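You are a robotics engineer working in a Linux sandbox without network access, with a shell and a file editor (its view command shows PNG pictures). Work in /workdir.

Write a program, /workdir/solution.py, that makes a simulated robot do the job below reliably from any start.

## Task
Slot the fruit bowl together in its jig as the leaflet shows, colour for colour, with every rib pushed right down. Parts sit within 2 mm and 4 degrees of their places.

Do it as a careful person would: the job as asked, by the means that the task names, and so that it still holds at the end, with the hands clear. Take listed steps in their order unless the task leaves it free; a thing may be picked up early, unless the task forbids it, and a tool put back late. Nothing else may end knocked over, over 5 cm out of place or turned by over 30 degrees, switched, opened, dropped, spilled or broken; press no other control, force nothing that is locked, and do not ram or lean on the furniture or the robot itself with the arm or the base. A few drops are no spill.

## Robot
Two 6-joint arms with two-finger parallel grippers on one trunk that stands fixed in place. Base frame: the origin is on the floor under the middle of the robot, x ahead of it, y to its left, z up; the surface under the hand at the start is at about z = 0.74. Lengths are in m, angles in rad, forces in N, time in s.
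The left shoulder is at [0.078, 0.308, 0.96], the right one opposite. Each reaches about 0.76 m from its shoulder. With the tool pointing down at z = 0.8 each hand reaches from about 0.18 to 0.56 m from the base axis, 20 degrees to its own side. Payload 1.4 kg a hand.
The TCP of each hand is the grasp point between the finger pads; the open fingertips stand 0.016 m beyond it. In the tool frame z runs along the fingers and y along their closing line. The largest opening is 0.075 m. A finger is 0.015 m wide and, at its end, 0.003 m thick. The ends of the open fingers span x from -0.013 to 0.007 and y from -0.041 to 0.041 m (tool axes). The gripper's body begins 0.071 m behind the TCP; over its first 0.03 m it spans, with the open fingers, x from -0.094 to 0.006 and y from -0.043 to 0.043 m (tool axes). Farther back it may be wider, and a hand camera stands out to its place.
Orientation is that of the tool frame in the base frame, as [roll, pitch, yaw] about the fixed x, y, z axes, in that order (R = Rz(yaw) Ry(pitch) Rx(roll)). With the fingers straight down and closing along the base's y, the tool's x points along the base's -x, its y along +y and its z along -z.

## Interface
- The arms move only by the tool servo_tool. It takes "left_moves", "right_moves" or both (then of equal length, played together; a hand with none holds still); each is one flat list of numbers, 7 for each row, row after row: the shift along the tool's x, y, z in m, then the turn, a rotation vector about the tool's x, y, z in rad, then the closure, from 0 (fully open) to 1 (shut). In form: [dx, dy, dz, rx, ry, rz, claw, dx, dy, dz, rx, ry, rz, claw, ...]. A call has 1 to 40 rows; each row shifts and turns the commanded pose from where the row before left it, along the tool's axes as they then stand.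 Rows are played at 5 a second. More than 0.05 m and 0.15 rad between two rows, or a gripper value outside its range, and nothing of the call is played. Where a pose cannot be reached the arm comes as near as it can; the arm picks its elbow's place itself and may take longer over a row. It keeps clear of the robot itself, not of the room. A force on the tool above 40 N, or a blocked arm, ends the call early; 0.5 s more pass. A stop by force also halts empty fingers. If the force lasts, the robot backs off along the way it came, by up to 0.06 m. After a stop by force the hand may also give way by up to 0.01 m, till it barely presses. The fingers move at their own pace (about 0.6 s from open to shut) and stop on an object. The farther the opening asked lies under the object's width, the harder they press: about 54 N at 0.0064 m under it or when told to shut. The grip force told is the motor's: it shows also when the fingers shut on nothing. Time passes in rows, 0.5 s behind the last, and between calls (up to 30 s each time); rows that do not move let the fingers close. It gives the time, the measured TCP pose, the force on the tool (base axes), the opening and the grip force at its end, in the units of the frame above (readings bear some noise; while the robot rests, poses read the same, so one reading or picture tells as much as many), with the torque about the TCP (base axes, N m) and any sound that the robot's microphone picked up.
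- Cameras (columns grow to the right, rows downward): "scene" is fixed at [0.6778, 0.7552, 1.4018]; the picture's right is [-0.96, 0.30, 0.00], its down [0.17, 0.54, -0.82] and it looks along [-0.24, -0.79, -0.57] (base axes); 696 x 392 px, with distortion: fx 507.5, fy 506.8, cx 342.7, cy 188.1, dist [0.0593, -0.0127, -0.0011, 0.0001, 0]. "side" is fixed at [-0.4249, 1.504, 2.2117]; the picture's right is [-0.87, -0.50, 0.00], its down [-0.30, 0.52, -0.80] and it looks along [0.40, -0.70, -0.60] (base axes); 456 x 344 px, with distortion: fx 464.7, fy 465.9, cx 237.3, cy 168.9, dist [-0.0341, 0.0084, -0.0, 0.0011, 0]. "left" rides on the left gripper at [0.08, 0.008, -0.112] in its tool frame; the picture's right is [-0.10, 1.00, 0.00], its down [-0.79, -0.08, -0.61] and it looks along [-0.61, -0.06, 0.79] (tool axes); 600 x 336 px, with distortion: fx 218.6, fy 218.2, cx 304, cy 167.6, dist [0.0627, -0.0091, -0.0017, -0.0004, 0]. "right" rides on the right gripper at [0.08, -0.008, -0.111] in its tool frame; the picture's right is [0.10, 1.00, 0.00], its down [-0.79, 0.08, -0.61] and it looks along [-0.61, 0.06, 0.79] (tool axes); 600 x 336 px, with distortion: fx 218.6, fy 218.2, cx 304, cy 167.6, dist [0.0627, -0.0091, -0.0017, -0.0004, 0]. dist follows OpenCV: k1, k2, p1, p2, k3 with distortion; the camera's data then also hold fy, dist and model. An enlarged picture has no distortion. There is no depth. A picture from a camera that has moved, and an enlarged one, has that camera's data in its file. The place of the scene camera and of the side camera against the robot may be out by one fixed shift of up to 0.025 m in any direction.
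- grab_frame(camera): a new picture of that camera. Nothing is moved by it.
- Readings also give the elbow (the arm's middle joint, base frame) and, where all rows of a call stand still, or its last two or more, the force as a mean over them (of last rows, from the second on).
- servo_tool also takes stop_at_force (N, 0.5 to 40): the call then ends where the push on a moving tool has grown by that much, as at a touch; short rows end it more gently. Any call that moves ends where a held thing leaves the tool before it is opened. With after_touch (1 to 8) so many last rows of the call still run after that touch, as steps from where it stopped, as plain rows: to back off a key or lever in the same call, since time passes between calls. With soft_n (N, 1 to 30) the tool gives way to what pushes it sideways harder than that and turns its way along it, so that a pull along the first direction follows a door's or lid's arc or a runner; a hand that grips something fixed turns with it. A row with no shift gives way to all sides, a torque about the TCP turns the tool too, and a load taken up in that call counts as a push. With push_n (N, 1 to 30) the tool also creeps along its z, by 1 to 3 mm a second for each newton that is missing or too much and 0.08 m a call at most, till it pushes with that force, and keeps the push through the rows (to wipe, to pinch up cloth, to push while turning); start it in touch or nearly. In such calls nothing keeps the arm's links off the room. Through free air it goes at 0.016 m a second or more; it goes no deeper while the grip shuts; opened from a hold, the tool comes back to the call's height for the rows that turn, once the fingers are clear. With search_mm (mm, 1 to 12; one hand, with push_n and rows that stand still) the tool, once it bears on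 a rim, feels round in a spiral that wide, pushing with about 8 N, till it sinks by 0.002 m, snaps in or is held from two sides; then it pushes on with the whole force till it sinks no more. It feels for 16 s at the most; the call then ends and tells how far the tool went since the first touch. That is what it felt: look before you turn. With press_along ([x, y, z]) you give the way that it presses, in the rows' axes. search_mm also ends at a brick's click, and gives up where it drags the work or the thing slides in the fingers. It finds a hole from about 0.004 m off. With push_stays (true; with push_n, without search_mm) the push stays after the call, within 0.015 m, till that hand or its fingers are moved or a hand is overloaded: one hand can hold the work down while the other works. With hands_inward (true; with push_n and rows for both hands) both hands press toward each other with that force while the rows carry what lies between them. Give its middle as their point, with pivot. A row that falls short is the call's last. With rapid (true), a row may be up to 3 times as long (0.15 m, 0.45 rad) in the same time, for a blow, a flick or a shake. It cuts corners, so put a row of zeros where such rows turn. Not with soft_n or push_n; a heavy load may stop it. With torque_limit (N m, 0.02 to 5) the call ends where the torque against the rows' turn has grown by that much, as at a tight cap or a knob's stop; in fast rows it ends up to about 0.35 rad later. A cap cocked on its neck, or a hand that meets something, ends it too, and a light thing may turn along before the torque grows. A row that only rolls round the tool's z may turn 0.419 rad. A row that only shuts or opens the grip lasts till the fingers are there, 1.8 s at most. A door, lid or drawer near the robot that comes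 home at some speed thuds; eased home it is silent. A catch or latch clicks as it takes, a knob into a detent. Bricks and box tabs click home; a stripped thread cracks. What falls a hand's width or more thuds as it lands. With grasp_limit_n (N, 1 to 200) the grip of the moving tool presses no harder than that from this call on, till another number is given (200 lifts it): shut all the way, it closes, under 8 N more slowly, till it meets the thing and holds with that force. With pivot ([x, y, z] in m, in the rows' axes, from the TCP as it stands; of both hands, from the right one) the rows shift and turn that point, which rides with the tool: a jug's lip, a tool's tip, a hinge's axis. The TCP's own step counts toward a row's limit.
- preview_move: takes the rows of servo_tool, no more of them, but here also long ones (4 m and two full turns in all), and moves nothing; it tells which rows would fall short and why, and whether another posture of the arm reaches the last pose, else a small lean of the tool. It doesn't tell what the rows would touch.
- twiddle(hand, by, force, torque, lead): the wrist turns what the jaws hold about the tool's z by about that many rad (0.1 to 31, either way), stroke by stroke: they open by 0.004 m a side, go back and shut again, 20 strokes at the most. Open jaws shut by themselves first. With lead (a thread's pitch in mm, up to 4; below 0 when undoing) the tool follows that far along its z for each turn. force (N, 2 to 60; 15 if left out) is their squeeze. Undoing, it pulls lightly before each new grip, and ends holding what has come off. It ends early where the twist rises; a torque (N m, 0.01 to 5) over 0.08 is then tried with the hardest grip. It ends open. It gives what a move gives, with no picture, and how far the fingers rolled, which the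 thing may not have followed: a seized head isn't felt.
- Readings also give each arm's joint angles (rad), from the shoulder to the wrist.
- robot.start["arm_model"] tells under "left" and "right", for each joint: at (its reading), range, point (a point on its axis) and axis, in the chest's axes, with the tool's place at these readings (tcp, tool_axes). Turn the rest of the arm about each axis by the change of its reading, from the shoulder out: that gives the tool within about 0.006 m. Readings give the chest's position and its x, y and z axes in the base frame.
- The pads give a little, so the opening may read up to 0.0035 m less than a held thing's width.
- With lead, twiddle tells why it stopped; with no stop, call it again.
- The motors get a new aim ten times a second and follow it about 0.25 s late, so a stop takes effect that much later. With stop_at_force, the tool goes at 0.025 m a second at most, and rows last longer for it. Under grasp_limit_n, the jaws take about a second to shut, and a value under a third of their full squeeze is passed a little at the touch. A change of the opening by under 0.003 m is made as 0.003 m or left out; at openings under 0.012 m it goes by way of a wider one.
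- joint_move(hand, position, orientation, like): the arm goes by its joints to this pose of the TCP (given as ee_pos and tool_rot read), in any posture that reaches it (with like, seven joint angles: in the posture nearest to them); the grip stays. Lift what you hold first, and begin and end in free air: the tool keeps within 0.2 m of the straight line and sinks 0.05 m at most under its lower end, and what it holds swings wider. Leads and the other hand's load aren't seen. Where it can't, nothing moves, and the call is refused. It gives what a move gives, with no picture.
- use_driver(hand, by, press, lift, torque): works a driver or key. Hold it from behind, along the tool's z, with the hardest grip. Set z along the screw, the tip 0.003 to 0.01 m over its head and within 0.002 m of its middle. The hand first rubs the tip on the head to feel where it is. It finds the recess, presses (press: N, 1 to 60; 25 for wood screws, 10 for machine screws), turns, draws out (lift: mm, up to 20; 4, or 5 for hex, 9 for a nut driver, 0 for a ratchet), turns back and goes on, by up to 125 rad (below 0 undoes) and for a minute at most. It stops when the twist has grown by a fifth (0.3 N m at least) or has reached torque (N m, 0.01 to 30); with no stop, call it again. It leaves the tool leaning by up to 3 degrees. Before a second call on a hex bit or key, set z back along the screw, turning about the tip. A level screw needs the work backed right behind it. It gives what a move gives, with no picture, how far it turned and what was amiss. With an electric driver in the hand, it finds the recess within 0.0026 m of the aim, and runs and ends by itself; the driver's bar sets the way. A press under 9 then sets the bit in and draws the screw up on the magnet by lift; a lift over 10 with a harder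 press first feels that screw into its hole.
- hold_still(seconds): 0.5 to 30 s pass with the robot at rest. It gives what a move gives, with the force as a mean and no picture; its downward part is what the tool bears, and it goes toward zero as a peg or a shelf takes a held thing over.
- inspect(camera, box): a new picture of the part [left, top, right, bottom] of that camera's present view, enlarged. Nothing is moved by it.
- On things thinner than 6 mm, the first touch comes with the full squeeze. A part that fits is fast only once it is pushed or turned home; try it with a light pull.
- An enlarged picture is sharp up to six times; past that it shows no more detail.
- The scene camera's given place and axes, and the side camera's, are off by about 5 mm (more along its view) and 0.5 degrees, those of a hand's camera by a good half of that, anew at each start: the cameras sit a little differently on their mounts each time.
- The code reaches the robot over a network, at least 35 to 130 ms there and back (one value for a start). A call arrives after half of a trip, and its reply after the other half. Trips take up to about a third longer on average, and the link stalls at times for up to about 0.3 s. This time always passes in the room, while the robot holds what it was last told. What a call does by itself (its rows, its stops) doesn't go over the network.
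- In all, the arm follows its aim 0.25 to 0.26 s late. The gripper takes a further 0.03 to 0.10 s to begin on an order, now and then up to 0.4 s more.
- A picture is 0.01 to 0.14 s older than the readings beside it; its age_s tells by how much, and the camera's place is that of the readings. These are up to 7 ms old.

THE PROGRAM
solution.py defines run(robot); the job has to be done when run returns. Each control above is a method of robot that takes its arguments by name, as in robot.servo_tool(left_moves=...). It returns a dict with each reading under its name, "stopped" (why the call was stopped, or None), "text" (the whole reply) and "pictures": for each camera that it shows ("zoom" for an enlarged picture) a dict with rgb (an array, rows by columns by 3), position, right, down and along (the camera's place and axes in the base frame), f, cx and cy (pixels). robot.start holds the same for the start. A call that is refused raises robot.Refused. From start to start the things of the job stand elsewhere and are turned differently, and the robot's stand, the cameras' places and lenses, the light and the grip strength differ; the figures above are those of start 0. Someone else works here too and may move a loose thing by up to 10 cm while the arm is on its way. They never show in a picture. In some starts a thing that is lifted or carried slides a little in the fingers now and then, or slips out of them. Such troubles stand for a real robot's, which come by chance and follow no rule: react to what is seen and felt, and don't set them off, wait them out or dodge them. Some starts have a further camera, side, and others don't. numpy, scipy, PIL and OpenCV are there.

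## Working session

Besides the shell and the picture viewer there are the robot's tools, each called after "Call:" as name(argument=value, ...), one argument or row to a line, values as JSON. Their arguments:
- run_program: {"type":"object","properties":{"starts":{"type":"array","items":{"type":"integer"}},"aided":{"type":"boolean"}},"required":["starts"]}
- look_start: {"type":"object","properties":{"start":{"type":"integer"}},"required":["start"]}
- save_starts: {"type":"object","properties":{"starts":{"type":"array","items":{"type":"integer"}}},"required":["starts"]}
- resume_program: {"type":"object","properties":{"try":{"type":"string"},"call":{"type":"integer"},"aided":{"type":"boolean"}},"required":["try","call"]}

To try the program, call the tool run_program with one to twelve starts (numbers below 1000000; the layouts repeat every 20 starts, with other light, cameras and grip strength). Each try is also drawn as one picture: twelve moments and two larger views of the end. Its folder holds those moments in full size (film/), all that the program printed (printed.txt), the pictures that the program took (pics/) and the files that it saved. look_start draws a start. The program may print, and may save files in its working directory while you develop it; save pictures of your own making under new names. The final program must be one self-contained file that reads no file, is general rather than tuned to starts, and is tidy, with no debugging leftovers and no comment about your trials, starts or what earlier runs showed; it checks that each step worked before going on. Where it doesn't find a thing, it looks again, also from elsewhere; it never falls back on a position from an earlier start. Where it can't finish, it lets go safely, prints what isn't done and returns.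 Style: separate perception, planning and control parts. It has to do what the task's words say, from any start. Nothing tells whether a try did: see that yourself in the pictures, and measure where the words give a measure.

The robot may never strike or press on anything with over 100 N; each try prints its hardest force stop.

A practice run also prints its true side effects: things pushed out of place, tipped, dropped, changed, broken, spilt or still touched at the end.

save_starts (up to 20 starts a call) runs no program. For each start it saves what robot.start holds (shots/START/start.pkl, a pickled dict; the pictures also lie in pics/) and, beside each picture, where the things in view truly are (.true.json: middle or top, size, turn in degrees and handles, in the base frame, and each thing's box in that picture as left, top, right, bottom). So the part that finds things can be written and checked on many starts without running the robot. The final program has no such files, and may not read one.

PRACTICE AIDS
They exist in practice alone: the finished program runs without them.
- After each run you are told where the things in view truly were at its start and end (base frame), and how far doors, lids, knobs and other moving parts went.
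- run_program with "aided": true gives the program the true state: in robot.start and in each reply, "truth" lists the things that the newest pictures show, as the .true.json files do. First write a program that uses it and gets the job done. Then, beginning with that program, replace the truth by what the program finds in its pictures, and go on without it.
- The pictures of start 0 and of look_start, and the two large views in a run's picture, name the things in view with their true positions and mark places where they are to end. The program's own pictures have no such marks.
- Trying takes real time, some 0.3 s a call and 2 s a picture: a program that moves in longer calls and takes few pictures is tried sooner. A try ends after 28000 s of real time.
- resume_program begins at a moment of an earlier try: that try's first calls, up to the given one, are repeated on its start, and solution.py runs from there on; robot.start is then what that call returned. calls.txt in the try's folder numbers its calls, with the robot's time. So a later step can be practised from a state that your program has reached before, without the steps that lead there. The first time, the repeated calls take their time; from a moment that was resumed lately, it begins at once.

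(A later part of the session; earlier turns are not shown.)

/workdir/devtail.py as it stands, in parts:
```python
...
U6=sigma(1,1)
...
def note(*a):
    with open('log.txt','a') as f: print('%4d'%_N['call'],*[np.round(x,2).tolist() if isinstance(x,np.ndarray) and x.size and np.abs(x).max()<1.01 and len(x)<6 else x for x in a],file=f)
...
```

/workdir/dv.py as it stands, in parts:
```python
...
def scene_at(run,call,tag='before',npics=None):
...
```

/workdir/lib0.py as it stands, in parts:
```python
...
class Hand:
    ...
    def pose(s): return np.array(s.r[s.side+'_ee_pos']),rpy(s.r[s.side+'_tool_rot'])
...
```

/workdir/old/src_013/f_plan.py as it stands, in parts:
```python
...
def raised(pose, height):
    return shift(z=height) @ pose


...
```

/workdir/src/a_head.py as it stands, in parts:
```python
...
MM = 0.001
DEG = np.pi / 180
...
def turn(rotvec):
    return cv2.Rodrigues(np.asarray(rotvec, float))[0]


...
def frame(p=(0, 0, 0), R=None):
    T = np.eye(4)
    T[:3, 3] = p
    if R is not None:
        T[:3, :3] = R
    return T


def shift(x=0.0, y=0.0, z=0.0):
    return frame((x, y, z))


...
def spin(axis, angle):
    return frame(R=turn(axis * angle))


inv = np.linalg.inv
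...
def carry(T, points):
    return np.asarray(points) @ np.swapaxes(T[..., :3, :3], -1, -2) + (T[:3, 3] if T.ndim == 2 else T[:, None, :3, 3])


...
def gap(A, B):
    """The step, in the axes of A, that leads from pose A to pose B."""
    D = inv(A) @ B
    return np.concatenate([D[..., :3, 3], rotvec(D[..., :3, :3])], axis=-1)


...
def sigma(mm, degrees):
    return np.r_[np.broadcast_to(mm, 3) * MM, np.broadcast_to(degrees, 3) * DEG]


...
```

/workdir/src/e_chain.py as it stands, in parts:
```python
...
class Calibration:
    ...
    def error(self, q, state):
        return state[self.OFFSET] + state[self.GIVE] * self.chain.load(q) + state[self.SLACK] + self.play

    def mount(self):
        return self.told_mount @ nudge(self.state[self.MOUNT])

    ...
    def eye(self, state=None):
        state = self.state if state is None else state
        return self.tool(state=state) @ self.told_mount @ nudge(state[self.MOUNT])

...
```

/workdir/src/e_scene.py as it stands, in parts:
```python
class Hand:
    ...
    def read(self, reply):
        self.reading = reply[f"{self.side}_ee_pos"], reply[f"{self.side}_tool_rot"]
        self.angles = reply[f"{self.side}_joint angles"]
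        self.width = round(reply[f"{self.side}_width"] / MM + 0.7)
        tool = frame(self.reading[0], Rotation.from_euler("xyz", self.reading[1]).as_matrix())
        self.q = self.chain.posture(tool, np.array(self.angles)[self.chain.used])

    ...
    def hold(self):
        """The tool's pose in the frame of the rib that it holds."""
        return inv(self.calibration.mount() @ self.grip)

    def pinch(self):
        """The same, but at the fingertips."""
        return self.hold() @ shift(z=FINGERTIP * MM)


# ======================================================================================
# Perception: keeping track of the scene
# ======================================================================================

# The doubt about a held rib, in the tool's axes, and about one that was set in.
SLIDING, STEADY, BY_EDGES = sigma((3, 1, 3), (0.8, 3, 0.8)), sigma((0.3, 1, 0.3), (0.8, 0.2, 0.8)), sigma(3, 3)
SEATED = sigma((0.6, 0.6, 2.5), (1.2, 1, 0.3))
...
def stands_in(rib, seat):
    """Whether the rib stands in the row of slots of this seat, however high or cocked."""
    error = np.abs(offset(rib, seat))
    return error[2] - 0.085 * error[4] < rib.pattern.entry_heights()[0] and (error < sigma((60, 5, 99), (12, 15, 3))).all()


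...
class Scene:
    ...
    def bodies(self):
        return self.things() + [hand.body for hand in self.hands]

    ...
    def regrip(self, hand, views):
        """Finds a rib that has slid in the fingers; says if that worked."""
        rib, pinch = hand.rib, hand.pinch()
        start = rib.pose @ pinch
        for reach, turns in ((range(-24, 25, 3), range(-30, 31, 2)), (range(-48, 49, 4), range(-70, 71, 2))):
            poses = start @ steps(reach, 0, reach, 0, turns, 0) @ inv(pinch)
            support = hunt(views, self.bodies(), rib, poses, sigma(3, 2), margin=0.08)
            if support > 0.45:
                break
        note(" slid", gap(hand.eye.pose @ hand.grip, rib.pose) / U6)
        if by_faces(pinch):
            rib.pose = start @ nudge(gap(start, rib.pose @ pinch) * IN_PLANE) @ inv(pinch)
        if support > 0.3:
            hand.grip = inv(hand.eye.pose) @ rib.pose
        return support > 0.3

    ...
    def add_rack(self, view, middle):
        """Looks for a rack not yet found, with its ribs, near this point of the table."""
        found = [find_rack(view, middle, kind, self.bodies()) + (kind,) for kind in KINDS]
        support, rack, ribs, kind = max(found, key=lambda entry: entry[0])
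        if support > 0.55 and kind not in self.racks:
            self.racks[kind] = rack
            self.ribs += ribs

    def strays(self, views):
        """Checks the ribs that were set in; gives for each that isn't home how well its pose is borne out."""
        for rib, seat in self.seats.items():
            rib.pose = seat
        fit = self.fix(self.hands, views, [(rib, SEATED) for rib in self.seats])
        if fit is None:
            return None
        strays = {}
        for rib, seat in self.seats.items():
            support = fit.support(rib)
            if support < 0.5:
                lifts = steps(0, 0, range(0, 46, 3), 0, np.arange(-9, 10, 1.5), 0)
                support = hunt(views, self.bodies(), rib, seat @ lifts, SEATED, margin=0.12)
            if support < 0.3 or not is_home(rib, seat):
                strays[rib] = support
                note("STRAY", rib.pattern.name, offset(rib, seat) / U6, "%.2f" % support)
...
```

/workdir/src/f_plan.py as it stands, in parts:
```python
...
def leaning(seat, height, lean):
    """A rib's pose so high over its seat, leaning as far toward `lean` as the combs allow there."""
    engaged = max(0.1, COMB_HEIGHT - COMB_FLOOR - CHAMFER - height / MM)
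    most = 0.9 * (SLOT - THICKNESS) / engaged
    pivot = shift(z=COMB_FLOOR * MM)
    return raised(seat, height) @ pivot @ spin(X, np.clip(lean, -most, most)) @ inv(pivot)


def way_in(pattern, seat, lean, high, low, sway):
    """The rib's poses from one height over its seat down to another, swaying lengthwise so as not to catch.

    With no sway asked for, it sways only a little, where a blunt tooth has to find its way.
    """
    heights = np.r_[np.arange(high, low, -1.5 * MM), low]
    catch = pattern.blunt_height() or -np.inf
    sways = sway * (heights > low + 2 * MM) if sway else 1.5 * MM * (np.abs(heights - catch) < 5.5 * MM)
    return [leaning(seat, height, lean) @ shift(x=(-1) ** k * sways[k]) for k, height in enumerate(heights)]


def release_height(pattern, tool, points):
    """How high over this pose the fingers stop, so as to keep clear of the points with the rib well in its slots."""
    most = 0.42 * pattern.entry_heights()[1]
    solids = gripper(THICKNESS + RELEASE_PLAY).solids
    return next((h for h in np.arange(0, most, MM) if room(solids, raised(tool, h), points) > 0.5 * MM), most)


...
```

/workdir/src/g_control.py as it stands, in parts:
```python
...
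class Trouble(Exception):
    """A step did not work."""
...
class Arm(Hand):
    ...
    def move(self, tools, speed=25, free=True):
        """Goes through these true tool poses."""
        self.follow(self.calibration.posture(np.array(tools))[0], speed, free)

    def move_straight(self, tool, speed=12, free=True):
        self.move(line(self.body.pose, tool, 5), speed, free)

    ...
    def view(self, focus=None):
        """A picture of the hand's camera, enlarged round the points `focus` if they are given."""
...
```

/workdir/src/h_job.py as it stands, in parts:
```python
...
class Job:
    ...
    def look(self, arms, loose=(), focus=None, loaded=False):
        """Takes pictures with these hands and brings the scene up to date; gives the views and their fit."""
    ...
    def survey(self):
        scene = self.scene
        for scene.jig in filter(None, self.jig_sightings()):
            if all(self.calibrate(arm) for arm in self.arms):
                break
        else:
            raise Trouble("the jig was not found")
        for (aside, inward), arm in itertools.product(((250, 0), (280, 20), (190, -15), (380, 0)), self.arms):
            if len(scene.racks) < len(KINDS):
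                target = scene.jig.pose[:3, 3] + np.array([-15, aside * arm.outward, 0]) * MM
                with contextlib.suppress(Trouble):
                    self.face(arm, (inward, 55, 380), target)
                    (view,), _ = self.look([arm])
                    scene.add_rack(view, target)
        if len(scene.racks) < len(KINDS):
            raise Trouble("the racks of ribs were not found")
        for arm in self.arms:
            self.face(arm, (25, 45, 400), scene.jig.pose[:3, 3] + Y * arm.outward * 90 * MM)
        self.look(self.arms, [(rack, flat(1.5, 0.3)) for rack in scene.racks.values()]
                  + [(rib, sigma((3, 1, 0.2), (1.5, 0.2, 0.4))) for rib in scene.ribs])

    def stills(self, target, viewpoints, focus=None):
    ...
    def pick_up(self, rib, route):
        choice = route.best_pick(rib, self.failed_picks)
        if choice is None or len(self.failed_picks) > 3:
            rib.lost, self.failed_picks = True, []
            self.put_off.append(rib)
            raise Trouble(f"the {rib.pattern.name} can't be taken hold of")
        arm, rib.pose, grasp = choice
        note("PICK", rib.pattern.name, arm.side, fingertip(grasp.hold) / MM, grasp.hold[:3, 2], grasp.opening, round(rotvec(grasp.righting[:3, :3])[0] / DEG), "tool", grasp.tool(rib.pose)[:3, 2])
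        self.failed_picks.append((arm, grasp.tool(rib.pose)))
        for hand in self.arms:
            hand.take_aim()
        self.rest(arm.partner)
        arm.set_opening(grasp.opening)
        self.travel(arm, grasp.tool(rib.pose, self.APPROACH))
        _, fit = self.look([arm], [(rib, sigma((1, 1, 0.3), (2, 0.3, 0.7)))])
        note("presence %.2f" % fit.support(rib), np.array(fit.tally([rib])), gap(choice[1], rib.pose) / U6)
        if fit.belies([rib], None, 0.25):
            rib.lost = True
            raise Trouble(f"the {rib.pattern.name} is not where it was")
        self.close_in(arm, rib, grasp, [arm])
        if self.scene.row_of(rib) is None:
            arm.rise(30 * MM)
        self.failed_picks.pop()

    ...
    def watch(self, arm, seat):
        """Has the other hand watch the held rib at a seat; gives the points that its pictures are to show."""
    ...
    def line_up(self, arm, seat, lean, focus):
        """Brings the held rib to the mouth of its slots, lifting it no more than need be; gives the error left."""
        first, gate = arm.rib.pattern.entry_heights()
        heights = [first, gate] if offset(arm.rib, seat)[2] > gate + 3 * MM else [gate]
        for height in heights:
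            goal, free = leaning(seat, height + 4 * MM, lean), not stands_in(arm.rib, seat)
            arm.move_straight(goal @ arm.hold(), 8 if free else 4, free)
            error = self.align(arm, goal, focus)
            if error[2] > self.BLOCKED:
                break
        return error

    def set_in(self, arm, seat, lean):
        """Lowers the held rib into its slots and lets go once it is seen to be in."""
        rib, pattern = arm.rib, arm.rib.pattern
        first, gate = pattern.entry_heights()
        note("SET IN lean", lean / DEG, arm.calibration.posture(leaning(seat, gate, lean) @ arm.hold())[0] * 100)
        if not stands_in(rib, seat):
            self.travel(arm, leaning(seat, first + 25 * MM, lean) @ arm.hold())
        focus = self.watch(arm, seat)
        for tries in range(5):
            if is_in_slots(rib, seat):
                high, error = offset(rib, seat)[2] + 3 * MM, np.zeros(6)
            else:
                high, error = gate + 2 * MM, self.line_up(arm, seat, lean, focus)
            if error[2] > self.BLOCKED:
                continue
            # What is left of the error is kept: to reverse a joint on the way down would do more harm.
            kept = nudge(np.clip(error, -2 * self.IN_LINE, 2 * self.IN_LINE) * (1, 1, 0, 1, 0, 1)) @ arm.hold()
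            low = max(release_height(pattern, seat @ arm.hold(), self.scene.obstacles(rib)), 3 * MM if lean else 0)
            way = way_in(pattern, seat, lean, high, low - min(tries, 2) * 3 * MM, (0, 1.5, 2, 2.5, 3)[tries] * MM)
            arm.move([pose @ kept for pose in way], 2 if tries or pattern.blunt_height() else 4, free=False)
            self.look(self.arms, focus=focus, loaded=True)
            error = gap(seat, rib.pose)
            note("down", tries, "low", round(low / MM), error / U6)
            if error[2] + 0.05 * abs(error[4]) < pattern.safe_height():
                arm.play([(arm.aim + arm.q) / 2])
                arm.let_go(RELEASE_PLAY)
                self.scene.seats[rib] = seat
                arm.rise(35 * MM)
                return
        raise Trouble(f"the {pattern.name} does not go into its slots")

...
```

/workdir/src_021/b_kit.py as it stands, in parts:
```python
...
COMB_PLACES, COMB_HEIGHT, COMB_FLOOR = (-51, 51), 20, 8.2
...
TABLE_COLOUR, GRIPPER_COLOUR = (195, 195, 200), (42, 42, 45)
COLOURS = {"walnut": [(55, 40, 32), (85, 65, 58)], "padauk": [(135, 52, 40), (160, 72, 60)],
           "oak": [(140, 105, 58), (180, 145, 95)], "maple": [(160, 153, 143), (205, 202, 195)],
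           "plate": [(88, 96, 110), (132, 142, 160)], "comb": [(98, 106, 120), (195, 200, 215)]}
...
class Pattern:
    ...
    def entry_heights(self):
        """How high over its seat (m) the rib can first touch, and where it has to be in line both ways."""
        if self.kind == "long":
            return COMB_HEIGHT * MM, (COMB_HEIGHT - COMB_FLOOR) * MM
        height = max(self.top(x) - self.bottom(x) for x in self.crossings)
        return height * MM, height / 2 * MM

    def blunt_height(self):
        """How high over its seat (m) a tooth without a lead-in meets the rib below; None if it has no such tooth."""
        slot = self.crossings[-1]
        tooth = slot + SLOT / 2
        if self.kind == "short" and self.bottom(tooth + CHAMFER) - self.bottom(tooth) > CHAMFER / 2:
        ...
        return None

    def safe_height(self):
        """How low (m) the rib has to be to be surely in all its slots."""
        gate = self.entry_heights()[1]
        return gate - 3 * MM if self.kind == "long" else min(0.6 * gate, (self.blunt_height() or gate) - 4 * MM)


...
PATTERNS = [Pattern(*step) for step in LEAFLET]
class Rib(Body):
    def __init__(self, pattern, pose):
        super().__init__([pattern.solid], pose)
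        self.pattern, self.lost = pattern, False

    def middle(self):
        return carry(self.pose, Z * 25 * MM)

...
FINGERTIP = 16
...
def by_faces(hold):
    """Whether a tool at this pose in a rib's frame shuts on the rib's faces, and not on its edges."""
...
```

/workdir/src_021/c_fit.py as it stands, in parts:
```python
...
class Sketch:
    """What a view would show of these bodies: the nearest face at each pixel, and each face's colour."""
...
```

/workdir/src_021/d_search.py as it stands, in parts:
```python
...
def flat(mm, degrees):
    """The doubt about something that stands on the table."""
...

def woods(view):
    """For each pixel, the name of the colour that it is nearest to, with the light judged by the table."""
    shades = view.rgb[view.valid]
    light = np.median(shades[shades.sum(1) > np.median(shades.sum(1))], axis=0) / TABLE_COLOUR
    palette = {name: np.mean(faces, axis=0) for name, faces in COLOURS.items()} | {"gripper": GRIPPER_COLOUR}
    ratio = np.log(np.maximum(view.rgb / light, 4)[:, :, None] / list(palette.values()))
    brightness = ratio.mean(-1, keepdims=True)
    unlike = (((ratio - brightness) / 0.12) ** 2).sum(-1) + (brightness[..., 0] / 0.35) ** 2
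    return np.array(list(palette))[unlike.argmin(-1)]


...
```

```bash
cd /workdir && python3 /tmp/gr.py 025_start173 822 990 right 1 | cut -c1-200; cat /tmp/pl2.py
```

```text
824 rib [-0.8 -0.6  5.8 -1.1  0.1  0.0] tip [-0.8 -0.7 40.4] padnormal [0.4 0.1] tilt 16 F [-2.3 -0.9 -0.3] tq [ 0.3 -0.1  0.2] eye-cal [-0.4 -0.2 -0.3 -0.0  0.1 -0.1]
829 rib [-0.5  0.2 24.9 -0.6  0.7 -0.1] tip [-1.1 -0.5 40.8] padnormal [0.1 0.4] tilt 16 F [ 1.4 -0.3 -1.1] tq [-0.2  0.0 -0.1] eye-cal [ 0.4  0.7  0.2  0.0  0.1 -0.2]
833 rib [-0.4 -0.3 31.9 -0.7  0.2 -0.1] tip [-1.1 -0.5 40.8] padnormal [0.1 0.4] tilt 16 F [ 0.7 -1.1 -0.5] tq [ 0.3 -0.4  0.8] eye-cal [-0.5 -0.4  0.2 -0.0  0.1  0.1]
838 rib [ 0.9  2.6 24.4 -0.3 -0.2  0.0] tip [-1.4 -0.5 40.7] padnormal [0.2 0.4] tilt 17 F [0.7 0.2 8.8] tq [-0.3  2.7 -0.6] eye-cal [-0.3 -0.9 -1.8  0.1 -0.2  0.1]
843 rib [-0.3  2.7 27.7  0.0 -0.0  0.1] tip [-1.1 -0.6 40.7] padnormal [0.2 0.5] tilt 17 F [ 3.1 -0.4 -0.2] tq [0.5 0.2 0.0] eye-cal [ 0.5  1.5  0.0 -0.1  0.1 -0.2]
847 rib [ 0.5 -0.4 27.9 -0.7 -0.2 -0.2] tip [-1.1 -0.6 40.6] padnormal [0.2 0.3] tilt 17 F [-2.0  0.3 -0.8] tq [ 0.4 -0.3  0.7] eye-cal [-0.5 -0.7 -0.3 -0.0 -0.0  0.1]
851 rib [-0.5 -0.3  8.7 -1.1  0.2  0.1] tip [-0.9 -0.7 40.4] padnormal [0.3 0.1] tilt 17 F [-0.2 -1.1  1.2] tq [-0.3  0.4 -0.1] eye-cal [ 0.0 -0.0 -0.7  0.1  0.0 -0.1]
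856 rib [-0.2  0.0 24.3 -0.9  0.6 -0.0] tip [-1.1 -0.5 40.8] padnormal [0.1 0.4] tilt 17 F [ 3.1  1.1 -0.9] tq [-0.5 -0.3  0.2] eye-cal [ 0.6  0.6  0.4  0.1  0.1 -0.3]
866 rib [ 0.3 -0.1 36.3 -1.4  0.6 -0.2] tip [-1.1 -0.4 40.9] padnormal [0.1 0.5] tilt 17 F [-3.5 -1.7 -1.0] tq [0.1 0.0 0.0] eye-cal [-0.6 -0.8 -1.0 -0.1 -0.1  0.1]
876 rib [ 1.0 -0.6 37.0 -2.0 -0.4 -0.3] tip [ 0.5 -0.1 38.0] padnormal [-0.0  0.3] tilt 16 F [ 0.5 -1.2  1.6] tq [-0.2  0.9  0.3] eye-cal [-0.3 -0.3 -0.3  0.1  0.0 -0.0]
879 rib [ 1.4 -0.9 29.2 -2.0 -0.5 -0.3] tip [-0.0 -0.2 38.6] padnormal [-0.0  0.0] tilt 16 F [-1.8 -0.5  8.9] tq [-0.3 -2.8 -0.1] eye-cal [-0.4 -0.4 -2.1  0.1 -0.1  0.0]
882 rib [ 0.1 -0.2 26.7 -1.0 -0.2 -0.3] tip [-0.8 -0.3 38.8] padnormal [-0.0  0.1] tilt 15 F [ 2.5  1.0 -0.5] tq [-0.7  0.4 -0.2] eye-cal [ 0.1 -0.3  0.7  0.1  0.0  0.0]
886 rib [ 0.9  3.5 24.7 -1.1  0.4 -0.0] tip [-1.3 -0.4 40.6] padnormal [0.1 0.4] tilt 17 F [-3.1  0.6  9.7] tq [-0.8 -2.7 -0.3] eye-cal [ 0.5  1.5 -2.6 -0.0 -0.2 -0.2]
891 rib [ 0.5  3.9 29.6  0.2 -1.2  0.0] tip [-0.9 -0.3 38.8] padnormal [-0.0  0.3] tilt 15 F [ 3.3  1.0 -0.7] tq [ 0.4  0.5 -0.3] eye-cal [ 0.8  1.7 -0.1 -0.1  0.0 -0.2]
898 rib [ 0.6 -0.9 30.7  0.1 -0.9 -0.2] tip [-0.7 -0.4 38.8] padnormal [0.0 0.1] tilt 15 F [-3.7 -0.7 -0.1] tq [0.2 0.2 0.3] eye-cal [-0.6 -1.2 -0.5  0.1 -0.1  0.1]
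902 rib [-0.1 -0.5 30.9  0.2 -0.7 -0.2] tip [-0.4 -0.4 38.8] padnormal [0.0 0.1] tilt 15 F [0.9 0.4 0.0] tq [ 0.5  0.0 -0.1] eye-cal [-0.3 -0.1  0.0  0.0  0.1  0.0]
906 rib [-0.7  0.4 12.9 -0.1  2.7  0.4] tip [-0.4 -0.7 40.4] padnormal [0.4 0.1] tilt 18 F [ 2.0 -0.7  6.3] tq [0.3 3.8 0.0] eye-cal [-0.6 -0.9 -1.1  0.2 -0.1  0.0]
911 rib [-0.5  0.4 24.5 -0.5  0.6 -0.1] tip [-0.9 -0.5 40.6] padnormal [0.2 0.4] tilt 19 F [ 5.0  1.5 -0.6] tq [-0.7  0.4 -0.2] eye-cal [ 0.5 -0.3  0.2  0.1  0.1 -0.0]
914 rib [-0.0  0.3 30.1 -0.4 -0.9 -0.3] tip [-0.5 -0.3 38.7] padnormal [-0.0  0.3] tilt 17 F [-1.8  0.1 -2.3] tq [ 0.7 -0.3 -0.2] eye-cal [-0.4  0.5  0.1 -0.1  0.0 -0.0]
917 rib [ 0.9  2.0 24.8 -0.4  0.6 -0.0] tip [-1.0 -0.5 40.6] padnormal [0.2 0.5] tilt 19 F [-1.2  1.1 11.1] tq [-0.7 -2.8  0.1] eye-cal [-0.3 -0.2 -2.4  0.1 -0.2 -0.0]
922 rib [ 0.7  2.1 56.5 -0.1  0.4  0.0] tip [-0.9 -0.5 40.6] padnormal [0.1 0.5] tilt 19 F [1.9 0.7 0.7] tq [0.4 0.3 0.1] eye-cal [ 0.6  1.0  0.2 -0.1 -0.0 -0.1]
926 rib [-0.9 -0.7 56.3 -0.7  0.7 -0.3] tip [-0.9 -0.3 40.7] padnormal [0.0 0.4] tilt 19 F [-1.6 -0.1 -1.1] tq [ 0.2 -0.3  0.0] eye-cal [-0.3 -0.5 -0.7 -0.0 -0.1  0.1]
929 rib [ 0.6  0.1 31.6 -0.2 -1.2 -0.3] tip [-0.7 -0.2 38.8] padnormal [-0.1  0.3] tilt 17 F [1.3 0.2 1.0] tq [-0.4  0.3 -0.7] eye-cal [-0.2 -0.1 -0.6  0.0 -0.0 -0.0]
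939 rib [-0.4 -0.2 32.6 -0.6 -0.9 -0.4] tip [-0.6 -0.2 38.9] padnormal [-0.1  0.3] tilt 17 F [ 1.3 -0.1 -0.2] tq [0.0 0.5 0.7] eye-cal [ 0.1 -0.5  0.3  0.0  0.1  0.0]
942 rib [-1.2 -0.1 30.8 -0.7  0.5 -0.1] tip [-1.0 -0.4 40.7] padnormal [0.0 0.4] tilt 19 F [-1.2 -0.2 -0.3] tq [-0.3  0.1 -0.2] eye-cal [-0.2 -0.3 -0.1  0.1 -0.0  0.0]
945 rib [-0.6 -0.2 30.9 -0.8  0.4  0.0] tip [-0.8 -0.4 40.8] padnormal [-0.0  0.4] tilt 19 F [ 2.3 -0.1  0.0] tq [-0.1  0.4 -0.5] eye-cal [ 0.3 -0.2  0.1  0.0  0.1  0.0]
950 rib [ 1.0  4.0 24.5 -0.6 -0.3  0.8] tip [-1.1 -0.4 40.4] padnormal [0.1 0.5] tilt 19 F [0.8 0.9 9.5] tq [-0.3  3.6 -0.3] eye-cal [ 0.0 -0.1 -1.8  0.0 -0.2 -0.0]
955 rib [-1.9  3.3 52.2 -0.2  1.3  0.1] tip [-0.8 -0.4 40.6] padnormal [0.1 0.4] tilt 20 F [ 0.2 -0.1 -2.5] tq [ 0.2  0.2 -0.2] eye-cal [ 1.0  1.5  0.3 -0.1  0.0 -0.1]
965 rib [-1.0 -2.1 50.8 -1.4  0.7 -0.1] tip [-0.4 -0.3 40.6] padnormal [-0.0  0.4] tilt 20 F [ 4.2  0.9 -0.6] tq [0.2 0.2 0.0] eye-cal [-0.8 -0.7  0.3  0.0  0.1  0.0]
970 rib [-1.1 -0.8 54.6 -1.0  0.5 -0.0] tip [-0.7 -0.3 40.6] padnormal [-0.0  0.3] tilt 20 F [-1.2 -0.7 -1.6] tq [ 0.3 -0.3  0.3] eye-cal [ 0.3  0.1 -0.4 -0.0 -0.1 -0.0]
974 rib [-0.7 -0.0 56.8 -1.0  0.5  0.1] tip [-0.9 -0.3 40.8] padnormal [-0.0  0.4] tilt 20 F [ 0.4 -0.8 -0.5] tq [0.3 0.1 0.1] eye-cal [-0.1 -0.1 -0.3 -0.0 -0.1 -0.0]
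977 rib [-0.1  3.1 31.6 -0.3 -0.3  0.4] tip [-0.7 -0.5 40.6] padnormal [0.1 0.5] tilt 19 F [ 0.3 -0.7  0.9] tq [ 0.1  0.5 -0.2] eye-cal [-0.1  0.7 -0.8  0.0 -0.1 -0.1]
981 rib [ 0.2  0.1 31.1 -0.8 -0.2 -0.3] tip [-0.9 -0.4 40.7] padnormal [0.1 0.5] tilt 20 F [-1.9 -0.4 -0.6] tq [ 0.4  0.3 -0.1] eye-cal [ 0.2 -0.7  0.2 -0.0  0.1  0.1]
985 rib [ 1.0  4.0 24.4 -0.6 -0.1  0.1] tip [-0.9 -0.4 40.5] padnormal [0.1 0.6] tilt 20 F [-0.4  0.7  9.8] tq [-0.3  0.3 -0.3] eye-cal [ 0.0  0.2 -2.2 -0.1 -0.2 -0.0]
990 rib [-0.3  2.8 54.3 -0.3  0.9  0.1] tip [-0.6 -0.4 40.6] padnormal [0.1 0.5] tilt 21 F [ 2.0  0.7 -0.9] tq [ 0.5  0.2 -0.1] eye-cal [ 0.8  1.7  0.2 -0.1  0.0 -0.1]
import sys;sys.path.insert(0,'/workdir')
from dv import *
np.set_printoptions(precision=1,suppress=True,linewidth=220,floatmode='fixed')
run,a,b,side=sys.argv[1],int(sys.argv[2]),int(sys.argv[3]),sys.argv[4]
st,log=run_log(run);ch=Chain(st,side)
P=[e for e in log if e['tag']=='play' and e['side']==side]
for p,e in zip(P,P[1:]):
    if a<=e['call']<=b:
        A,Q=ch.forward(e['aim']),ch.forward(e['q'])
        print(e['call'],'daim',(A-ch.forward(p['aim']))[:3,3]/MM,'dq',(Q-ch.forward(p['q']))[:3,3]/MM,'lead',(A-Q)[:3,3]/MM,'ang',(np.array(e['angles'])[ch.used]*1000).round().astype(int),'F',np.array(e['F']).round().astype(int))
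print(ch.low,ch.high)
```

```bash
cd /workdir && rm -rf src_025 && cp -r src src_025 && cat > /tmp/wv.py <<'EOF'
exec(open('/workdir/dv.py').read())
import re
np.set_printoptions(precision=0,suppress=True,linewidth=220,floatmode='fixed')
WOODS=("walnut","padauk","oak","maple")
def votes(view,bodies,ribs):
    sketch,names=Sketch(view,bodies),woods(view);out={}
    for body,solid,first in sketch.drawn:
        if body in ribs:
            mask=cv2.erode(((sketch.face>=first)&(sketch.face<first+len(solid.faces))&view.valid).astype(np.uint8),np.ones((3,3)))>0
            out[body]=np.array([(names[mask]==w).sum() for w in WOODS]+[mask.sum()])/view.zoom**2
    return out
for run in sys.argv[1:]:
    L=open(f'/workdir/runs/{run}/log.txt').read().split('\n')
    first=int(next(l for l in L if ' PICK ' in l).split()[0])
    S,hs,vs=scene_at(run,first,'after');tot={r:np.zeros(5) for r in S.ribs}
    for v in vs:
        for r,x in votes(v,S.bodies(),S.ribs).items(): tot[r]+=x
    print(run[-3:],'survey',' '.join('%s%s'%(r.pattern.wood[0],(tot[r][:4]/tot[r][4]*10).round().astype(int).clip(0,9).astype(str).tolist().__repr__().replace("', '","").strip("[']")+'/%d'%tot[r][4]) for r in sorted(S.ribs,key=lambda r:-r.pose[1,3])))
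    row=[];name=None
    for l in L:
        if ' PICK ' in l: name=' '.join(l.split()[2:5]);side=l.split()[5]
        if ' presence ' in l and len(row)<13:
            S,hs,vs=scene_at(run,int(l.split()[0]),'after',1)
            r=min((r for r in S.ribs if r.pattern.name==name and r not in S.seats),key=lambda r:abs(carry(inv(r.pose),hs[0].body.pose[:3,3])[1]))
            x=votes(vs[0],S.bodies(),[r]).get(r,np.ones(5));row.append(r.pattern.wood[0]+''.join((x[:4]/x[4]*10).round().astype(int).clip(0,9).astype(str))+'/%d'%x[4])
    print('    picks',*row)
EOF
python3 /tmp/wv.py 025_start162 025_start161 025_start160 025_start166 025_start174 023_start141 023_start147 023_start148
```

```text
162 survey p1801/1810 m0009/2772 w9001/1586 m1009/2214 w5500/1204 p9000/1635 p2800/2645 o1081/1549 w8001/890 m0009/1983 m0009/1635 o0091/1600 p1801/1585
    picks w3303/874 w3700/1745 w2800/1732 w3600/2112 w2800/1784 w4600/2342 w3700/2067 w3700/2156 w2800/1737 w3600/2036 w4600/2246 w3700/1864 w3700/2161
161 survey p1901/1852 m0009/2702 w9000/1559 m1009/2079 p2700/1361 w9001/1597 p2800/2493 o1081/1450 w7101/870 m0009/2023 m0009/1638 o0091/1557 p1801/1547
    picks w5002/2475 w5002/1120 p2601/1557 p3700/936 m0009/1708 m0009/1269 w8002/823 p2701/1636 p2810/1399 o0091/1453 o0091/1517 m0009/1387 m0009/1450
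160 survey p1901/1847 m0009/2659 w9001/1550 m0009/2074 p3700/1362 w9000/1580 p2800/2505 o1080/1461 w9011/839 m0009/2037 m0009/1670 o0091/1648 p0901/1640
    picks w8001/918 w9001/860 p2700/1625 p3601/877 m0009/1564 m0009/1405 w9001/841 p2700/2039 p2800/1830 o1091/1663 o1081/2146 m0009/1577 m0009/963
166 survey p1901/1822 m0009/2733 w9000/1537 m0009/2131 p3700/1406 w9000/1562 p2800/2520 o1091/1469 w9001/836 m0009/2060 m0009/1708 o0091/1632 p1801/1636
    picks w5002/1884 w7002/951 p3701/891 p3700/852 m0008/1974 m0009/817 w7002/742 p2602/1624 p2800/1744 o0091/1464 o1081/1701 m0009/1393 m0009/1545
174 survey p1801/1883 m0009/2756 w9001/1580 m0009/2135 p3601/1398 w8001/1582 p2800/2526 o1081/1470 w8001/925 m0009/2076 m0009/1711 o0091/1660 p1801/1640
    picks w9000/1083 w8000/924 p2700/1880 p3600/958 m0009/1589 m0009/2070 w9001/845 p2701/1756 p3700/881 o1091/1742 o0091/2082 m0009/1461 m0009/936
141 survey p1900/1812 m0009/2686 w9000/1559 m0009/2110 p4600/1402 w9000/1554 p1800/2597 o1080/1537 w9001/877 m0009/2028 m0009/1632 o0091/1579 p1801/1553
    picks w6002/1456 w7002/1013 p3302/1368 p4600/849 m0009/1569 m0009/1230 w9000/937 p3700/2035 p2700/2043 o1090/1829 o0091/1753 m0009/1673 m0009/1467
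147 survey p1801/1855 m1009/2712 w9001/1575 m1009/2154 p2701/1415 w9001/1590 p1800/2641 o1090/1558 w8100/884 m0009/2057 m0009/1693 o0090/1629 p0900/1641
    picks w8002/919 w9000/824 p2701/1580 p3700/860 m0009/1503 m0009/1695 w8002/903 p3700/2293 p2800/1810 o1091/1836 o0072/2245 m0009/1504 m0009/1050
148 survey p1900/1854 m0009/2739 w9000/1560 m0009/2135 p3700/1387 w9000/1564 p2800/2630 o1081/1491 w8001/868 m0009/1992 m0009/1666 o0091/1625 p1801/1650
    picks w9000/1073 w8001/936 p2700/1697 p3700/982 m0009/1531 m0009/2189 w6002/814 p2602/1860 p1800/1528 o0091/1711 o1081/2530 m0009/1456 m0009/1004
```

```bash
cd /workdir && cat > /tmp/wv2.py <<'EOF'
exec(open('/workdir/dv.py').read())
import re,collections
np.set_printoptions(precision=2,suppress=True,linewidth=220,floatmode='fixed')
D=collections.defaultdict(list)
def tints(view,bodies,ribs):
    sketch=Sketch(view,bodies);out={}
    shades = view.rgb[view.valid]
    light = np.median(shades[shades.sum(1) > np.median(shades.sum(1))], axis=0) / TABLE_COLOUR
    for body,solid,first in sketch.drawn:
        if body in ribs:
            mask=cv2.erode(((sketch.face>=first)&(sketch.face<first+len(solid.faces))&view.valid).astype(np.uint8),np.ones((3,3)))>0
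            if mask.sum()>30:
                c=np.log(np.maximum(view.rgb[mask]/light,4));out[body]=np.r_[np.median(np.c_[c[:,0]-c[:,1],c[:,1]-c[:,2],c.mean(1)],axis=0),mask.sum()]
    return out
for run in sys.argv[1:]:
    L=open(f'/workdir/runs/{run}/log.txt').read().split('\n')
    first=int(next(l for l in L if ' PICK ' in l).split()[0])
    S,hs,vs=scene_at(run,first,'after')
    for v in vs:
        for r,x in tints(v,S.bodies(),S.ribs).items(): D['survey',r.pattern.wood].append(x)
    n=0
    for l in L:
        if ' PICK ' in l: name=' '.join(l.split()[2:5]);side=l.split()[5]
        if ' presence ' in l and n<13:
            n+=1;S,hs,vs=scene_at(run,int(l.split()[0]),'after',1)
            r=min((r for r in S.ribs if r.pattern.name==name and r not in S.seats),key=lambda r:abs(carry(inv(r.pose),hs[0].body.pose[:3,3])[1]))
            x=tints(vs[0],S.bodies(),[r]).get(r)
            if x is not None: D['pick',r.pattern.wood].append(x)
for k in sorted(D):
    v=np.array(D[k]);print(k,len(v),'min',v.min(0),'med',np.median(v,0),'max',v.max(0))
for w,f in COLOURS.items():
    c=np.log(f);print(w,np.c_[c[:,0]-c[:,1],c[:,1]-c[:,2],c.mean(1)].tolist().__repr__()[:0],np.c_[c[:,0]-c[:,1],c[:,1]-c[:,2],c.mean(1)].ravel())
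EOF
python3 /tmp/wv2.py 025_start161 025_start160 025_start166 025_start174 025_start171 025_start175 025_start177 023_start141 023_start147 023_start148 023_start142 023_start143 023_start144 023_start149
```

```text
('pick', 'maple') 56 min [  0.01   0.03   4.76 774.00] med [   0.03    0.05    5.01 1496.00] max [   0.05    0.10    5.21 2336.00]
('pick', 'oak') 28 min [   0.23    0.37    4.62 1453.00] med [   0.24    0.40    4.71 1788.00] max [   0.25    0.42    4.81 2530.00]
('pick', 'padauk') 56 min [  0.39   0.03   3.92 776.00] med [   0.68    0.16    4.31 1602.00] max [   0.72    0.19    4.43 2293.00]
('pick', 'walnut') 42 min [  0.04   0.02   3.61 742.00] med [  0.19   0.09   4.03 918.50] max [   0.24    0.17    4.69 2475.00]
('survey', 'maple') 112 min [  0.03   0.04   4.68 373.00] med [   0.06    0.08    4.85 1036.00] max [   0.14    0.11    5.23 2313.00]
('survey', 'oak') 56 min [  0.21   0.31   4.25 285.00] med [  0.26   0.48   4.60 733.50] max [   0.32    0.58    4.80 1387.00]
('survey', 'padauk') 112 min [ 0.61  0.11  3.59 62.00] med [   0.77    0.25    4.11 1116.00] max [   0.92    0.43    4.43 1814.00]
('survey', 'walnut') 84 min [  0.14   0.05   3.64 125.00] med [  0.24   0.15   3.96 477.00] max [   0.36    0.38    4.34 1490.00]
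walnut  [0.32 0.22 3.72 0.27 0.11 4.23]
padauk  [0.95 0.26 4.18 0.80 0.18 4.48]
oak  [0.29 0.59 4.55 0.22 0.42 4.91]
maple  [0.04 0.07 5.02 0.01 0.04 5.30]
plate  [-0.09 -0.14  4.58 -0.07 -0.12  4.97]
comb  [-0.08 -0.12  4.68 -0.03 -0.07  5.31]
```

```bash
cd /workdir && python3 - <<'EOF'
import re
def sub(f,a,b,n=1):
    s=open(f).read();assert s.count(a)==n,(f,a,s.count(a));open(f,'w').write(s.replace(a,b))
# --- woods
sub('src/b_kit.py','''        self.pattern, self.lost = pattern, False

''','''        self.pattern, self.lost = pattern, False
        self.unlike = dict.fromkeys(COLOURS, 0.0)

''')
sub('src/d_search.py','''def woods(view):
    """For each pixel, the name of the colour that it is nearest to, with the light judged by the table."""
    shades = view.rgb[view.valid]
    light = np.median(shades[shades.sum(1) > np.median(shades.sum(1))], axis=0) / TABLE_COLOUR
    palette = {name: np.mean(faces, axis=0) for name, faces in COLOURS.items()} | {"gripper": GRIPPER_COLOUR}
    ratio = np.log(np.maximum(view.rgb / light, 4)[:, :, None] / list(palette.values()))
    brightness = ratio.mean(-1, keepdims=True)
    unlike = (((ratio - brightness) / 0.12) ** 2).sum(-1) + (brightness[..., 0] / 0.35) ** 2
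    return np.array(list(palette))[unlike.argmin(-1)]
''','''def balanced(view):
    """The view's picture with the cast of the light, as the table shows it, taken out."""
    shades = view.rgb[view.valid]
    light = np.median(shades[shades.sum(1) > np.median(shades.sum(1))], axis=0) / TABLE_COLOUR
    return np.maximum(view.rgb / light, 4)


def unlikeness(shades, colours):
    """How unlike each of the shades is to each of the colours; hue counts for more than brightness."""
    ratio = np.log(shades[..., None, :] / colours)
    brightness = ratio.mean(-1, keepdims=True)
    return (((ratio - brightness) / 0.12) ** 2).sum(-1) + (brightness[..., 0] / 0.35) ** 2


def woods(view):
    """For each pixel, the name of the colour that it is nearest to."""
    palette = {name: np.mean(faces, axis=0) for name, faces in COLOURS.items()} | {"gripper": GRIPPER_COLOUR}
    return np.array(list(palette))[unlikeness(balanced(view), list(palette.values())).argmin(-1)]


def judge_woods(view, bodies):
    """Adds to each rib's record how unlike each colour it looks in this view; the more is seen, the more it counts."""
    sketch, picture = Sketch(view, bodies), balanced(view)
    for body, solid, first in sketch.drawn:
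        if isinstance(body, Rib):
            shown = (sketch.face >= first) & (sketch.face < first + len(solid.faces)) & view.valid
            shades = picture[cv2.erode(shown.astype(np.uint8), np.ones((3, 3))) > 0]
            for name, faces in COLOURS.items() if len(shades) else ():
                body.unlike[name] += np.sqrt(len(shades)) * min(12, unlikeness(np.median(shades, axis=0), faces).min())
''')
sub('src/e_scene.py','''            self.racks[kind] = rack
            self.ribs += ribs
''','''            self.racks[kind] = rack
            self.ribs += ribs
            self.name_woods([view])

    def name_woods(self, views):
        """Deals the woods out anew among the loose ribs, by all that was seen of them; says if any rib changed."""
        for view in views:
            judge_woods(view, self.bodies())
        before = [rib.pattern for rib in self.ribs]
        for kind in self.racks:
            ribs = [rib for rib in self.ribs if rib.pattern.kind == kind and rib not in self.seats]
            patterns = [rib.pattern for rib in ribs]
            costs = [rib.unlike[pattern.wood] + (pattern is not rib.pattern) for rib in ribs for pattern in patterns]
            for rib, k in zip(ribs, linear_sum_assignment(np.reshape(costs, (len(ribs), len(ribs))))[1]):
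                rib.pattern, rib.solids = patterns[k], [patterns[k].solid]
        note("woods", *(r.pattern.wood[0] + "%.0f" % (min(v for w, v in r.unlike.items() if w != r.pattern.wood and w in ("walnut", "padauk", "oak", "maple")) - r.unlike[r.pattern.wood]) for r in sorted(self.ribs, key=lambda r: -r.pose[1, 3]) if r not in self.seats))
        return before != [rib.pattern for rib in self.ribs]
''')
sub('src/h_job.py','''        self.look(self.arms, [(rack, flat(1.5, 0.3)) for rack in scene.racks.values()]
                  + [(rib, sigma((3, 1, 0.2), (1.5, 0.2, 0.4))) for rib in scene.ribs])
''','''        loose = [(rack, flat(1.5, 0.3)) for rack in scene.racks.values()]
        loose += [(rib, sigma((3, 1, 0.2), (1.5, 0.2, 0.4))) for rib in scene.ribs]
        if scene.name_woods(self.look(self.arms, loose)[0]):
            self.look(self.arms, loose)
''')
sub('src/h_job.py','''        _, fit = self.look([arm], [(rib, sigma((1, 1, 0.3), (2, 0.3, 0.7)))])
''','''        views, fit = self.look([arm], [(rib, sigma((1, 1, 0.3), (2, 0.3, 0.7)))])
''')
sub('src/h_job.py','''            raise Trouble(f"the {rib.pattern.name} is not where it was")
''','''            raise Trouble(f"the {rib.pattern.name} is not where it was")
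        if self.scene.name_woods(views):
            raise Trouble("some ribs were taken for the wrong wood")
''')
# --- grip
sub('src/e_scene.py','''    def pinch(self):
        """The same, but at the fingertips."""
        return self.hold() @ shift(z=FINGERTIP * MM)
''','''    def pinch(self):
        """The same, but at the fingertips."""
        return self.hold() @ shift(z=FINGERTIP * MM)

    def mind_grip(self):
        """Takes the held rib's present pose as the way that it is held, save that pads on its faces keep it square."""
        pinch = inv(self.rib.pose) @ self.body.pose @ shift(z=FINGERTIP * MM)
        if by_faces(pinch):
            pinch[:3, :3] = turn(np.cross(pinch[:3, 1], Y * np.sign(pinch[1, 1]))) @ pinch[:3, :3]
        self.grip = inv(pinch @ shift(z=-FINGERTIP * MM) @ self.calibration.mount())
''')
sub('src/e_scene.py','''        if support > 0.3:
            hand.grip = inv(hand.eye.pose) @ rib.pose
''','''        if support > 0.3:
            hand.mind_grip()
''')
sub('src/e_scene.py','''                hand.grip = inv(hand.eye.pose) @ rib.pose
''','''                hand.mind_grip()
''')
sub('src/e_scene.py','sigma((3, 1, 3), (0.8, 3, 0.8)), sigma((0.3, 1, 0.3), (0.8, 0.2, 0.8))','sigma((3, 1, 3), (0.5, 3, 0.5)), sigma((0.3, 1, 0.3), (0.5, 0.2, 0.5))')
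# --- way in
s=open('src/f_plan.py').read()
a=s.index('def way_in(');b=s.index('def release_height(')
s=s[:a]+'''def mouth(seat, pattern, jig):
    """Where a rib is aimed. A short one is aimed a little outward, where the long ones rise and guide it better."""
    outward = (seat[:3, 3] - jig.pose[:3, 3]) * (0.007 if pattern.kind == "short" else 0)
    return frame(outward) @ seat


def swaying(seat, lean, high, low, sway):
    """A rib's poses from one height over its seat down to another, swaying to all sides so as not to catch."""
    steps = zip(np.arange(high, low + 2 * MM, -MM), itertools.cycle((Y, -Y, X, -X)))
    return [leaning(seat, height, lean) @ frame(sway * side) for height, side in steps] + [leaning(seat, low, lean)]


def hooking(seat, catch, reach):
    """A rib's poses that hook its blunt end teeth in turn over the ribs below, and draw those inward."""
    return [raised(seat, catch + (depth + lift) * MM) @ shift(x=end * outward * reach) @ spin(Y, end * dip * DEG)
            for end, depth in ((1, 1), (-1, -1.5), (1, -4), (-1, -6.5))
            for lift, outward, dip in ((1.25, 1, 0), (0, 1, 2), (0, -1, 2))]


def way_in(pattern, seat, lean, high, low, tries):
    """A rib's poses on its way into its slots. The more tries have failed, the wider it sways and the harder it pushes."""
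    sway, low, catch = (1 + tries / 2) * MM * (tries > 0), low - min(tries, 2) * 3 * MM, pattern.blunt_height()
    if catch is None:
        return swaying(seat, lean, high, low, sway)
    return (swaying(seat, lean, high, catch + 4 * MM, sway) + hooking(seat, catch, max(2 * MM, sway))
            + [raised(seat, min(height, catch - 8 * MM)) for height in (catch, low)])


'''+s[b:]
open('src/f_plan.py','w').write(s)
sub('src/b_kit.py','''    def safe_height(self):
        """How low (m) the rib has to be to be surely in all its slots."""
        gate = self.entry_heights()[1]
        return gate - 3 * MM if self.kind == "long" else min(0.6 * gate, (self.blunt_height() or gate) - 4 * MM)
''','''    def is_engaged(self, height, pitch):
        """Whether the rib, so high over its seat (m) and so cocked, is surely in all its slots."""
        gate = self.entry_heights()[1]
        if self.kind == "long":
            return height + COMB_PLACES[-1] * MM * abs(pitch) < gate - 3 * MM
        return height + self.crossings[-1] * MM * abs(pitch) < min(0.65 * gate, (self.blunt_height() or gate) - 4 * MM)
''')
sub('src/h_job.py','''            goal, free = leaning(seat, height + 4 * MM, lean), not stands_in(arm.rib, seat)
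            arm.move_straight(goal @ arm.hold(), 8 if free else 4, free)
''','''            goal, free = leaning(seat, height + 4 * MM, lean), not stands_in(arm.rib, seat)
            if arm.rib.pose[2, 3] < goal[2, 3]:
                arm.move_straight(leaning(seat, height + 4 * MM + (first - gate) / 3, lean) @ arm.hold(), 4, free=False)
            arm.move_straight(goal @ arm.hold(), 8 if free else 4, free)
''')
sub('src/h_job.py','''        focus = self.watch(arm, seat)
        for tries in range(5):''','''        focus, aim = self.watch(arm, seat), mouth(seat, pattern, self.scene.jig)
        for tries in range(5):''')
sub('src/h_job.py','self.line_up(arm, seat, lean, focus)\n            if error','self.line_up(arm, aim, lean, focus)\n            if error')
sub('src/h_job.py','''            way = way_in(pattern, seat, lean, high, low - min(tries, 2) * 3 * MM, (0, 1.5, 2, 2.5, 3)[tries] * MM)
            arm.move([pose @ kept for pose in way], 2 if tries or pattern.blunt_height() else 4, free=False)
''','''            way = way_in(pattern, aim, lean, high, low, tries)
            arm.move([pose @ kept for pose in way], 3 if tries or pattern.blunt_height() else 4, free=False)
''')
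sub('src/h_job.py','if error[2] + 0.05 * abs(error[4]) < pattern.safe_height():','if pattern.is_engaged(error[2], error[4]):')
EOF
grep -n "safe_height" -r src exp devtail.py | head; cat > /tmp/nw.py <<'EOF'
exec(open('/workdir/dv.py').read())
for run in sys.argv[1:]:
    L=open(f'/workdir/runs/{run}/log.txt').read().split('\n')
    calls=sorted({int(l.split()[0]) for l in L if ' rack ' in l})
    first=int(next(l for l in L if ' PICK ' in l).split()[0])
    S,hs,vs=scene_at(run,first,'after')
    for c in calls:
        S2,h2,v2=scene_at(run,c,'after',1);S.hands=S2.hands;S.name_woods(v2)
    S.hands=hs;print(run,S.name_woods(vs))
p=PATTERNS[-1]
for t in (0,1,4): print([tuple(np.round(gap(np.eye(4),T)[[0,1,2,4]]/U6[[0,1,2,4]],1).tolist()) for T in way_in(p,np.eye(4),0,0.0287,0.005,t)])
EOF
python3 /tmp/nw.py 025_start162 025_start161 023_start141
```

```text
woods p270 m172 w205 m153 p-200 w58 p428 o276 w235 m212 m42 o0 p0
woods p265 m292 w141 m250 p17 w537 p479 o296 w131 m381 m269 o70 p243
woods p657 m660 w633 m505 p227 w986 p991 o588 w470 m962 m800 o358 p703
025_start162 False
woods p272 m160 w219 m142 p-113 w151 p479 o294 w206 m194 m51 o0 p0
woods p213 m289 w244 m255 p211 w632 p711 o440 w301 m416 m316 o141 p316
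woods p753 m603 w799 m444 p557 w1115 p1313 o768 w603 m945 m762 o502 p795
025_start161 False
woods p241 m140 w209 m141 p-192 w111 p454 o300 w214 m190 m16 o0 p0
woods p206 m261 w252 m237 p108 w592 p757 o410 w392 m420 m259 o148 p335
woods p587 m516 w793 m369 p348 w1063 p1312 o707 w747 m959 m718 o464 p814
023_start141 False
[(0.0, 0.0, 28.7, 0.0), (0.0, 0.0, 27.7, 0.0), (0.0, 0.0, 26.7, 0.0), (0.0, 0.0, 25.7, 0.0), (0.0, 0.0, 24.7, 0.0), (0.0, 0.0, 22.0, 0.0), (2.0, 0.0, 20.2, 0.0), (2.0, 0.0, 19.0, 2.0), (-2.0, 0.0, 19.0, 2.0), (-2.0, 0.0, 17.7, 0.0), (-2.0, 0.0, 16.5, -2.0), (2.0, 0.0, 16.5, -2.0), (2.0, 0.0, 15.2, 0.0), (2.0, 0.0, 14.0, 2.0), (-2.0, 0.0, 14.0, 2.0), (-2.0, 0.0, 12.7, 0.0), (-2.0, 0.0, 11.5, -2.0), (2.0, 0.0, 11.5, -2.0), (0.0, 0.0, 10.0, 0.0), (0.0, 0.0, 5.0, 0.0)]
[(0.0, 1.5, 28.7, 0.0), (0.0, -1.5, 27.7, 0.0), (1.5, 0.0, 26.7, 0.0), (-1.5, 0.0, 25.7, 0.0), (0.0, 1.5, 24.7, 0.0), (0.0, 0.0, 22.0, 0.0), (2.0, 0.0, 20.2, 0.0), (2.0, 0.0, 19.0, 2.0), (-2.0, 0.0, 19.0, 2.0), (-2.0, 0.0, 17.7, 0.0), (-2.0, 0.0, 16.5, -2.0), (2.0, 0.0, 16.5, -2.0), (2.0, 0.0, 15.2, 0.0), (2.0, 0.0, 14.0, 2.0), (-2.0, 0.0, 14.0, 2.0), (-2.0, 0.0, 12.7, 0.0), (-2.0, 0.0, 11.5, -2.0), (2.0, 0.0, 11.5, -2.0), (0.0, 0.0, 10.0, 0.0), (0.0, 0.0, 2.0, 0.0)]
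[(0.0, 3.0, 28.7, 0.0), (0.0, -3.0, 27.7, 0.0), (3.0, 0.0, 26.7, 0.0), (-3.0, 0.0, 25.7, 0.0), (0.0, 3.0, 24.7, 0.0), (0.0, 0.0, 22.0, 0.0), (3.0, 0.0, 20.2, 0.0), (3.0, 0.0, 19.0, 2.0), (-3.0, 0.0, 19.0, 2.0), (-3.0, 0.0, 17.7, 0.0), (-3.0, 0.0, 16.5, -2.0), (3.0, 0.0, 16.5, -2.0), (3.0, 0.0, 15.2, 0.0), (3.0, 0.0, 14.0, 2.0), (-3.0, 0.0, 14.0, 2.0), (-3.0, 0.0, 12.7, 0.0), (-3.0, 0.0, 11.5, -2.0), (3.0, 0.0, 11.5, -2.0), (0.0, 0.0, 10.0, 0.0), (0.0, 0.0, -1.0, 0.0)]
```

```bash
cd /workdir && cat > /tmp/nw2.py <<'EOF'
exec(open('/workdir/dv.py').read())
run='025_start161';L=open(f'/workdir/runs/{run}/log.txt').read().split('\n')
c=sorted({int(l.split()[0]) for l in L if ' rack ' in l})[0];first=int(next(l for l in L if ' PICK ' in l).split()[0])
S,hs,vs=scene_at(run,first,'after');S2,h2,v2=scene_at(run,c,'after',1);S.hands=S2.hands;v=v2[0]
sk=Sketch(v,S.bodies());im=v.rgb.astype(np.uint8)[:,:,::-1].copy();im2=im.copy();pic=balanced(v)
for body,solid,first in sk.drawn:
    if isinstance(body,Rib):
        m=cv2.erode(((sk.face>=first)&(sk.face<first+len(solid.faces))).astype(np.uint8),np.ones((3,3)))>0
        im2[m]=(0,255,0)
        if m.sum(): print(body.pattern.name,round(body.pose[1,3],3),m.sum(),np.median(pic[m],0).round(),[round(float(unlikeness(np.median(pic[m],0),f).min()),1) for f in COLOURS.values()])
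cv2.imwrite('/tmp/s.png',cv2.resize(np.hstack([im[20:220,230:450],im2[20:220,230:450]]),None,fx=3,fy=3,interpolation=cv2.INTER_NEAREST))
EOF
python3 /tmp/nw2.py
```

```text
long walnut rib 0.088 771 [82. 68. 62.] [0.5, 21.1, 9.3, 5.9, 9.4, 9.3]
long walnut rib 0.183 909 [73. 60. 54.] [0.5, 21.1, 10.2, 7.7, 10.8, 10.8]
long padauk rib 0.247 1228 [104.  50.  39.] [9.3, 1.5, 9.5, 36.1, 54.0, 53.3]
long padauk rib 0.119 427 [135.  84.  81.] [2.5, 8.0, 6.3, 9.7, 20.3, 19.1]
long maple rib 0.215 1209 [130. 123. 113.] [5.0, 29.8, 8.9, 0.4, 4.2, 4.2]
long maple rib 0.151 549 [143. 133. 126.] [6.2, 31.1, 9.8, 0.2, 3.5, 3.1]
short walnut rib -0.343 596 [59. 43. 34.] [0.1, 13.9, 10.1, 19.2, 26.0, 26.2]
short padauk rib -0.471 63 [4. 4. 4.] [54.8, 116.0, 109.9, 108.4, 85.1, 89.9]
short padauk rib -0.28 2591 [114.  49.  37.] [15.4, 0.6, 12.2, 46.9, 68.5, 67.5]
short oak rib -0.439 142 [4. 4. 4.] [54.8, 116.0, 109.9, 108.4, 85.1, 89.9]
short oak rib -0.313 1509 [120.  90.  52.] [8.5, 9.4, 0.2, 22.3, 40.9, 38.5]
short maple rib -0.407 371 [4. 4. 4.] [54.8, 116.0, 109.9, 108.4, 85.1, 89.9]
short maple rib -0.376 1239 [137. 131. 120.] [5.8, 30.9, 9.1, 0.2, 3.9, 3.7]
```

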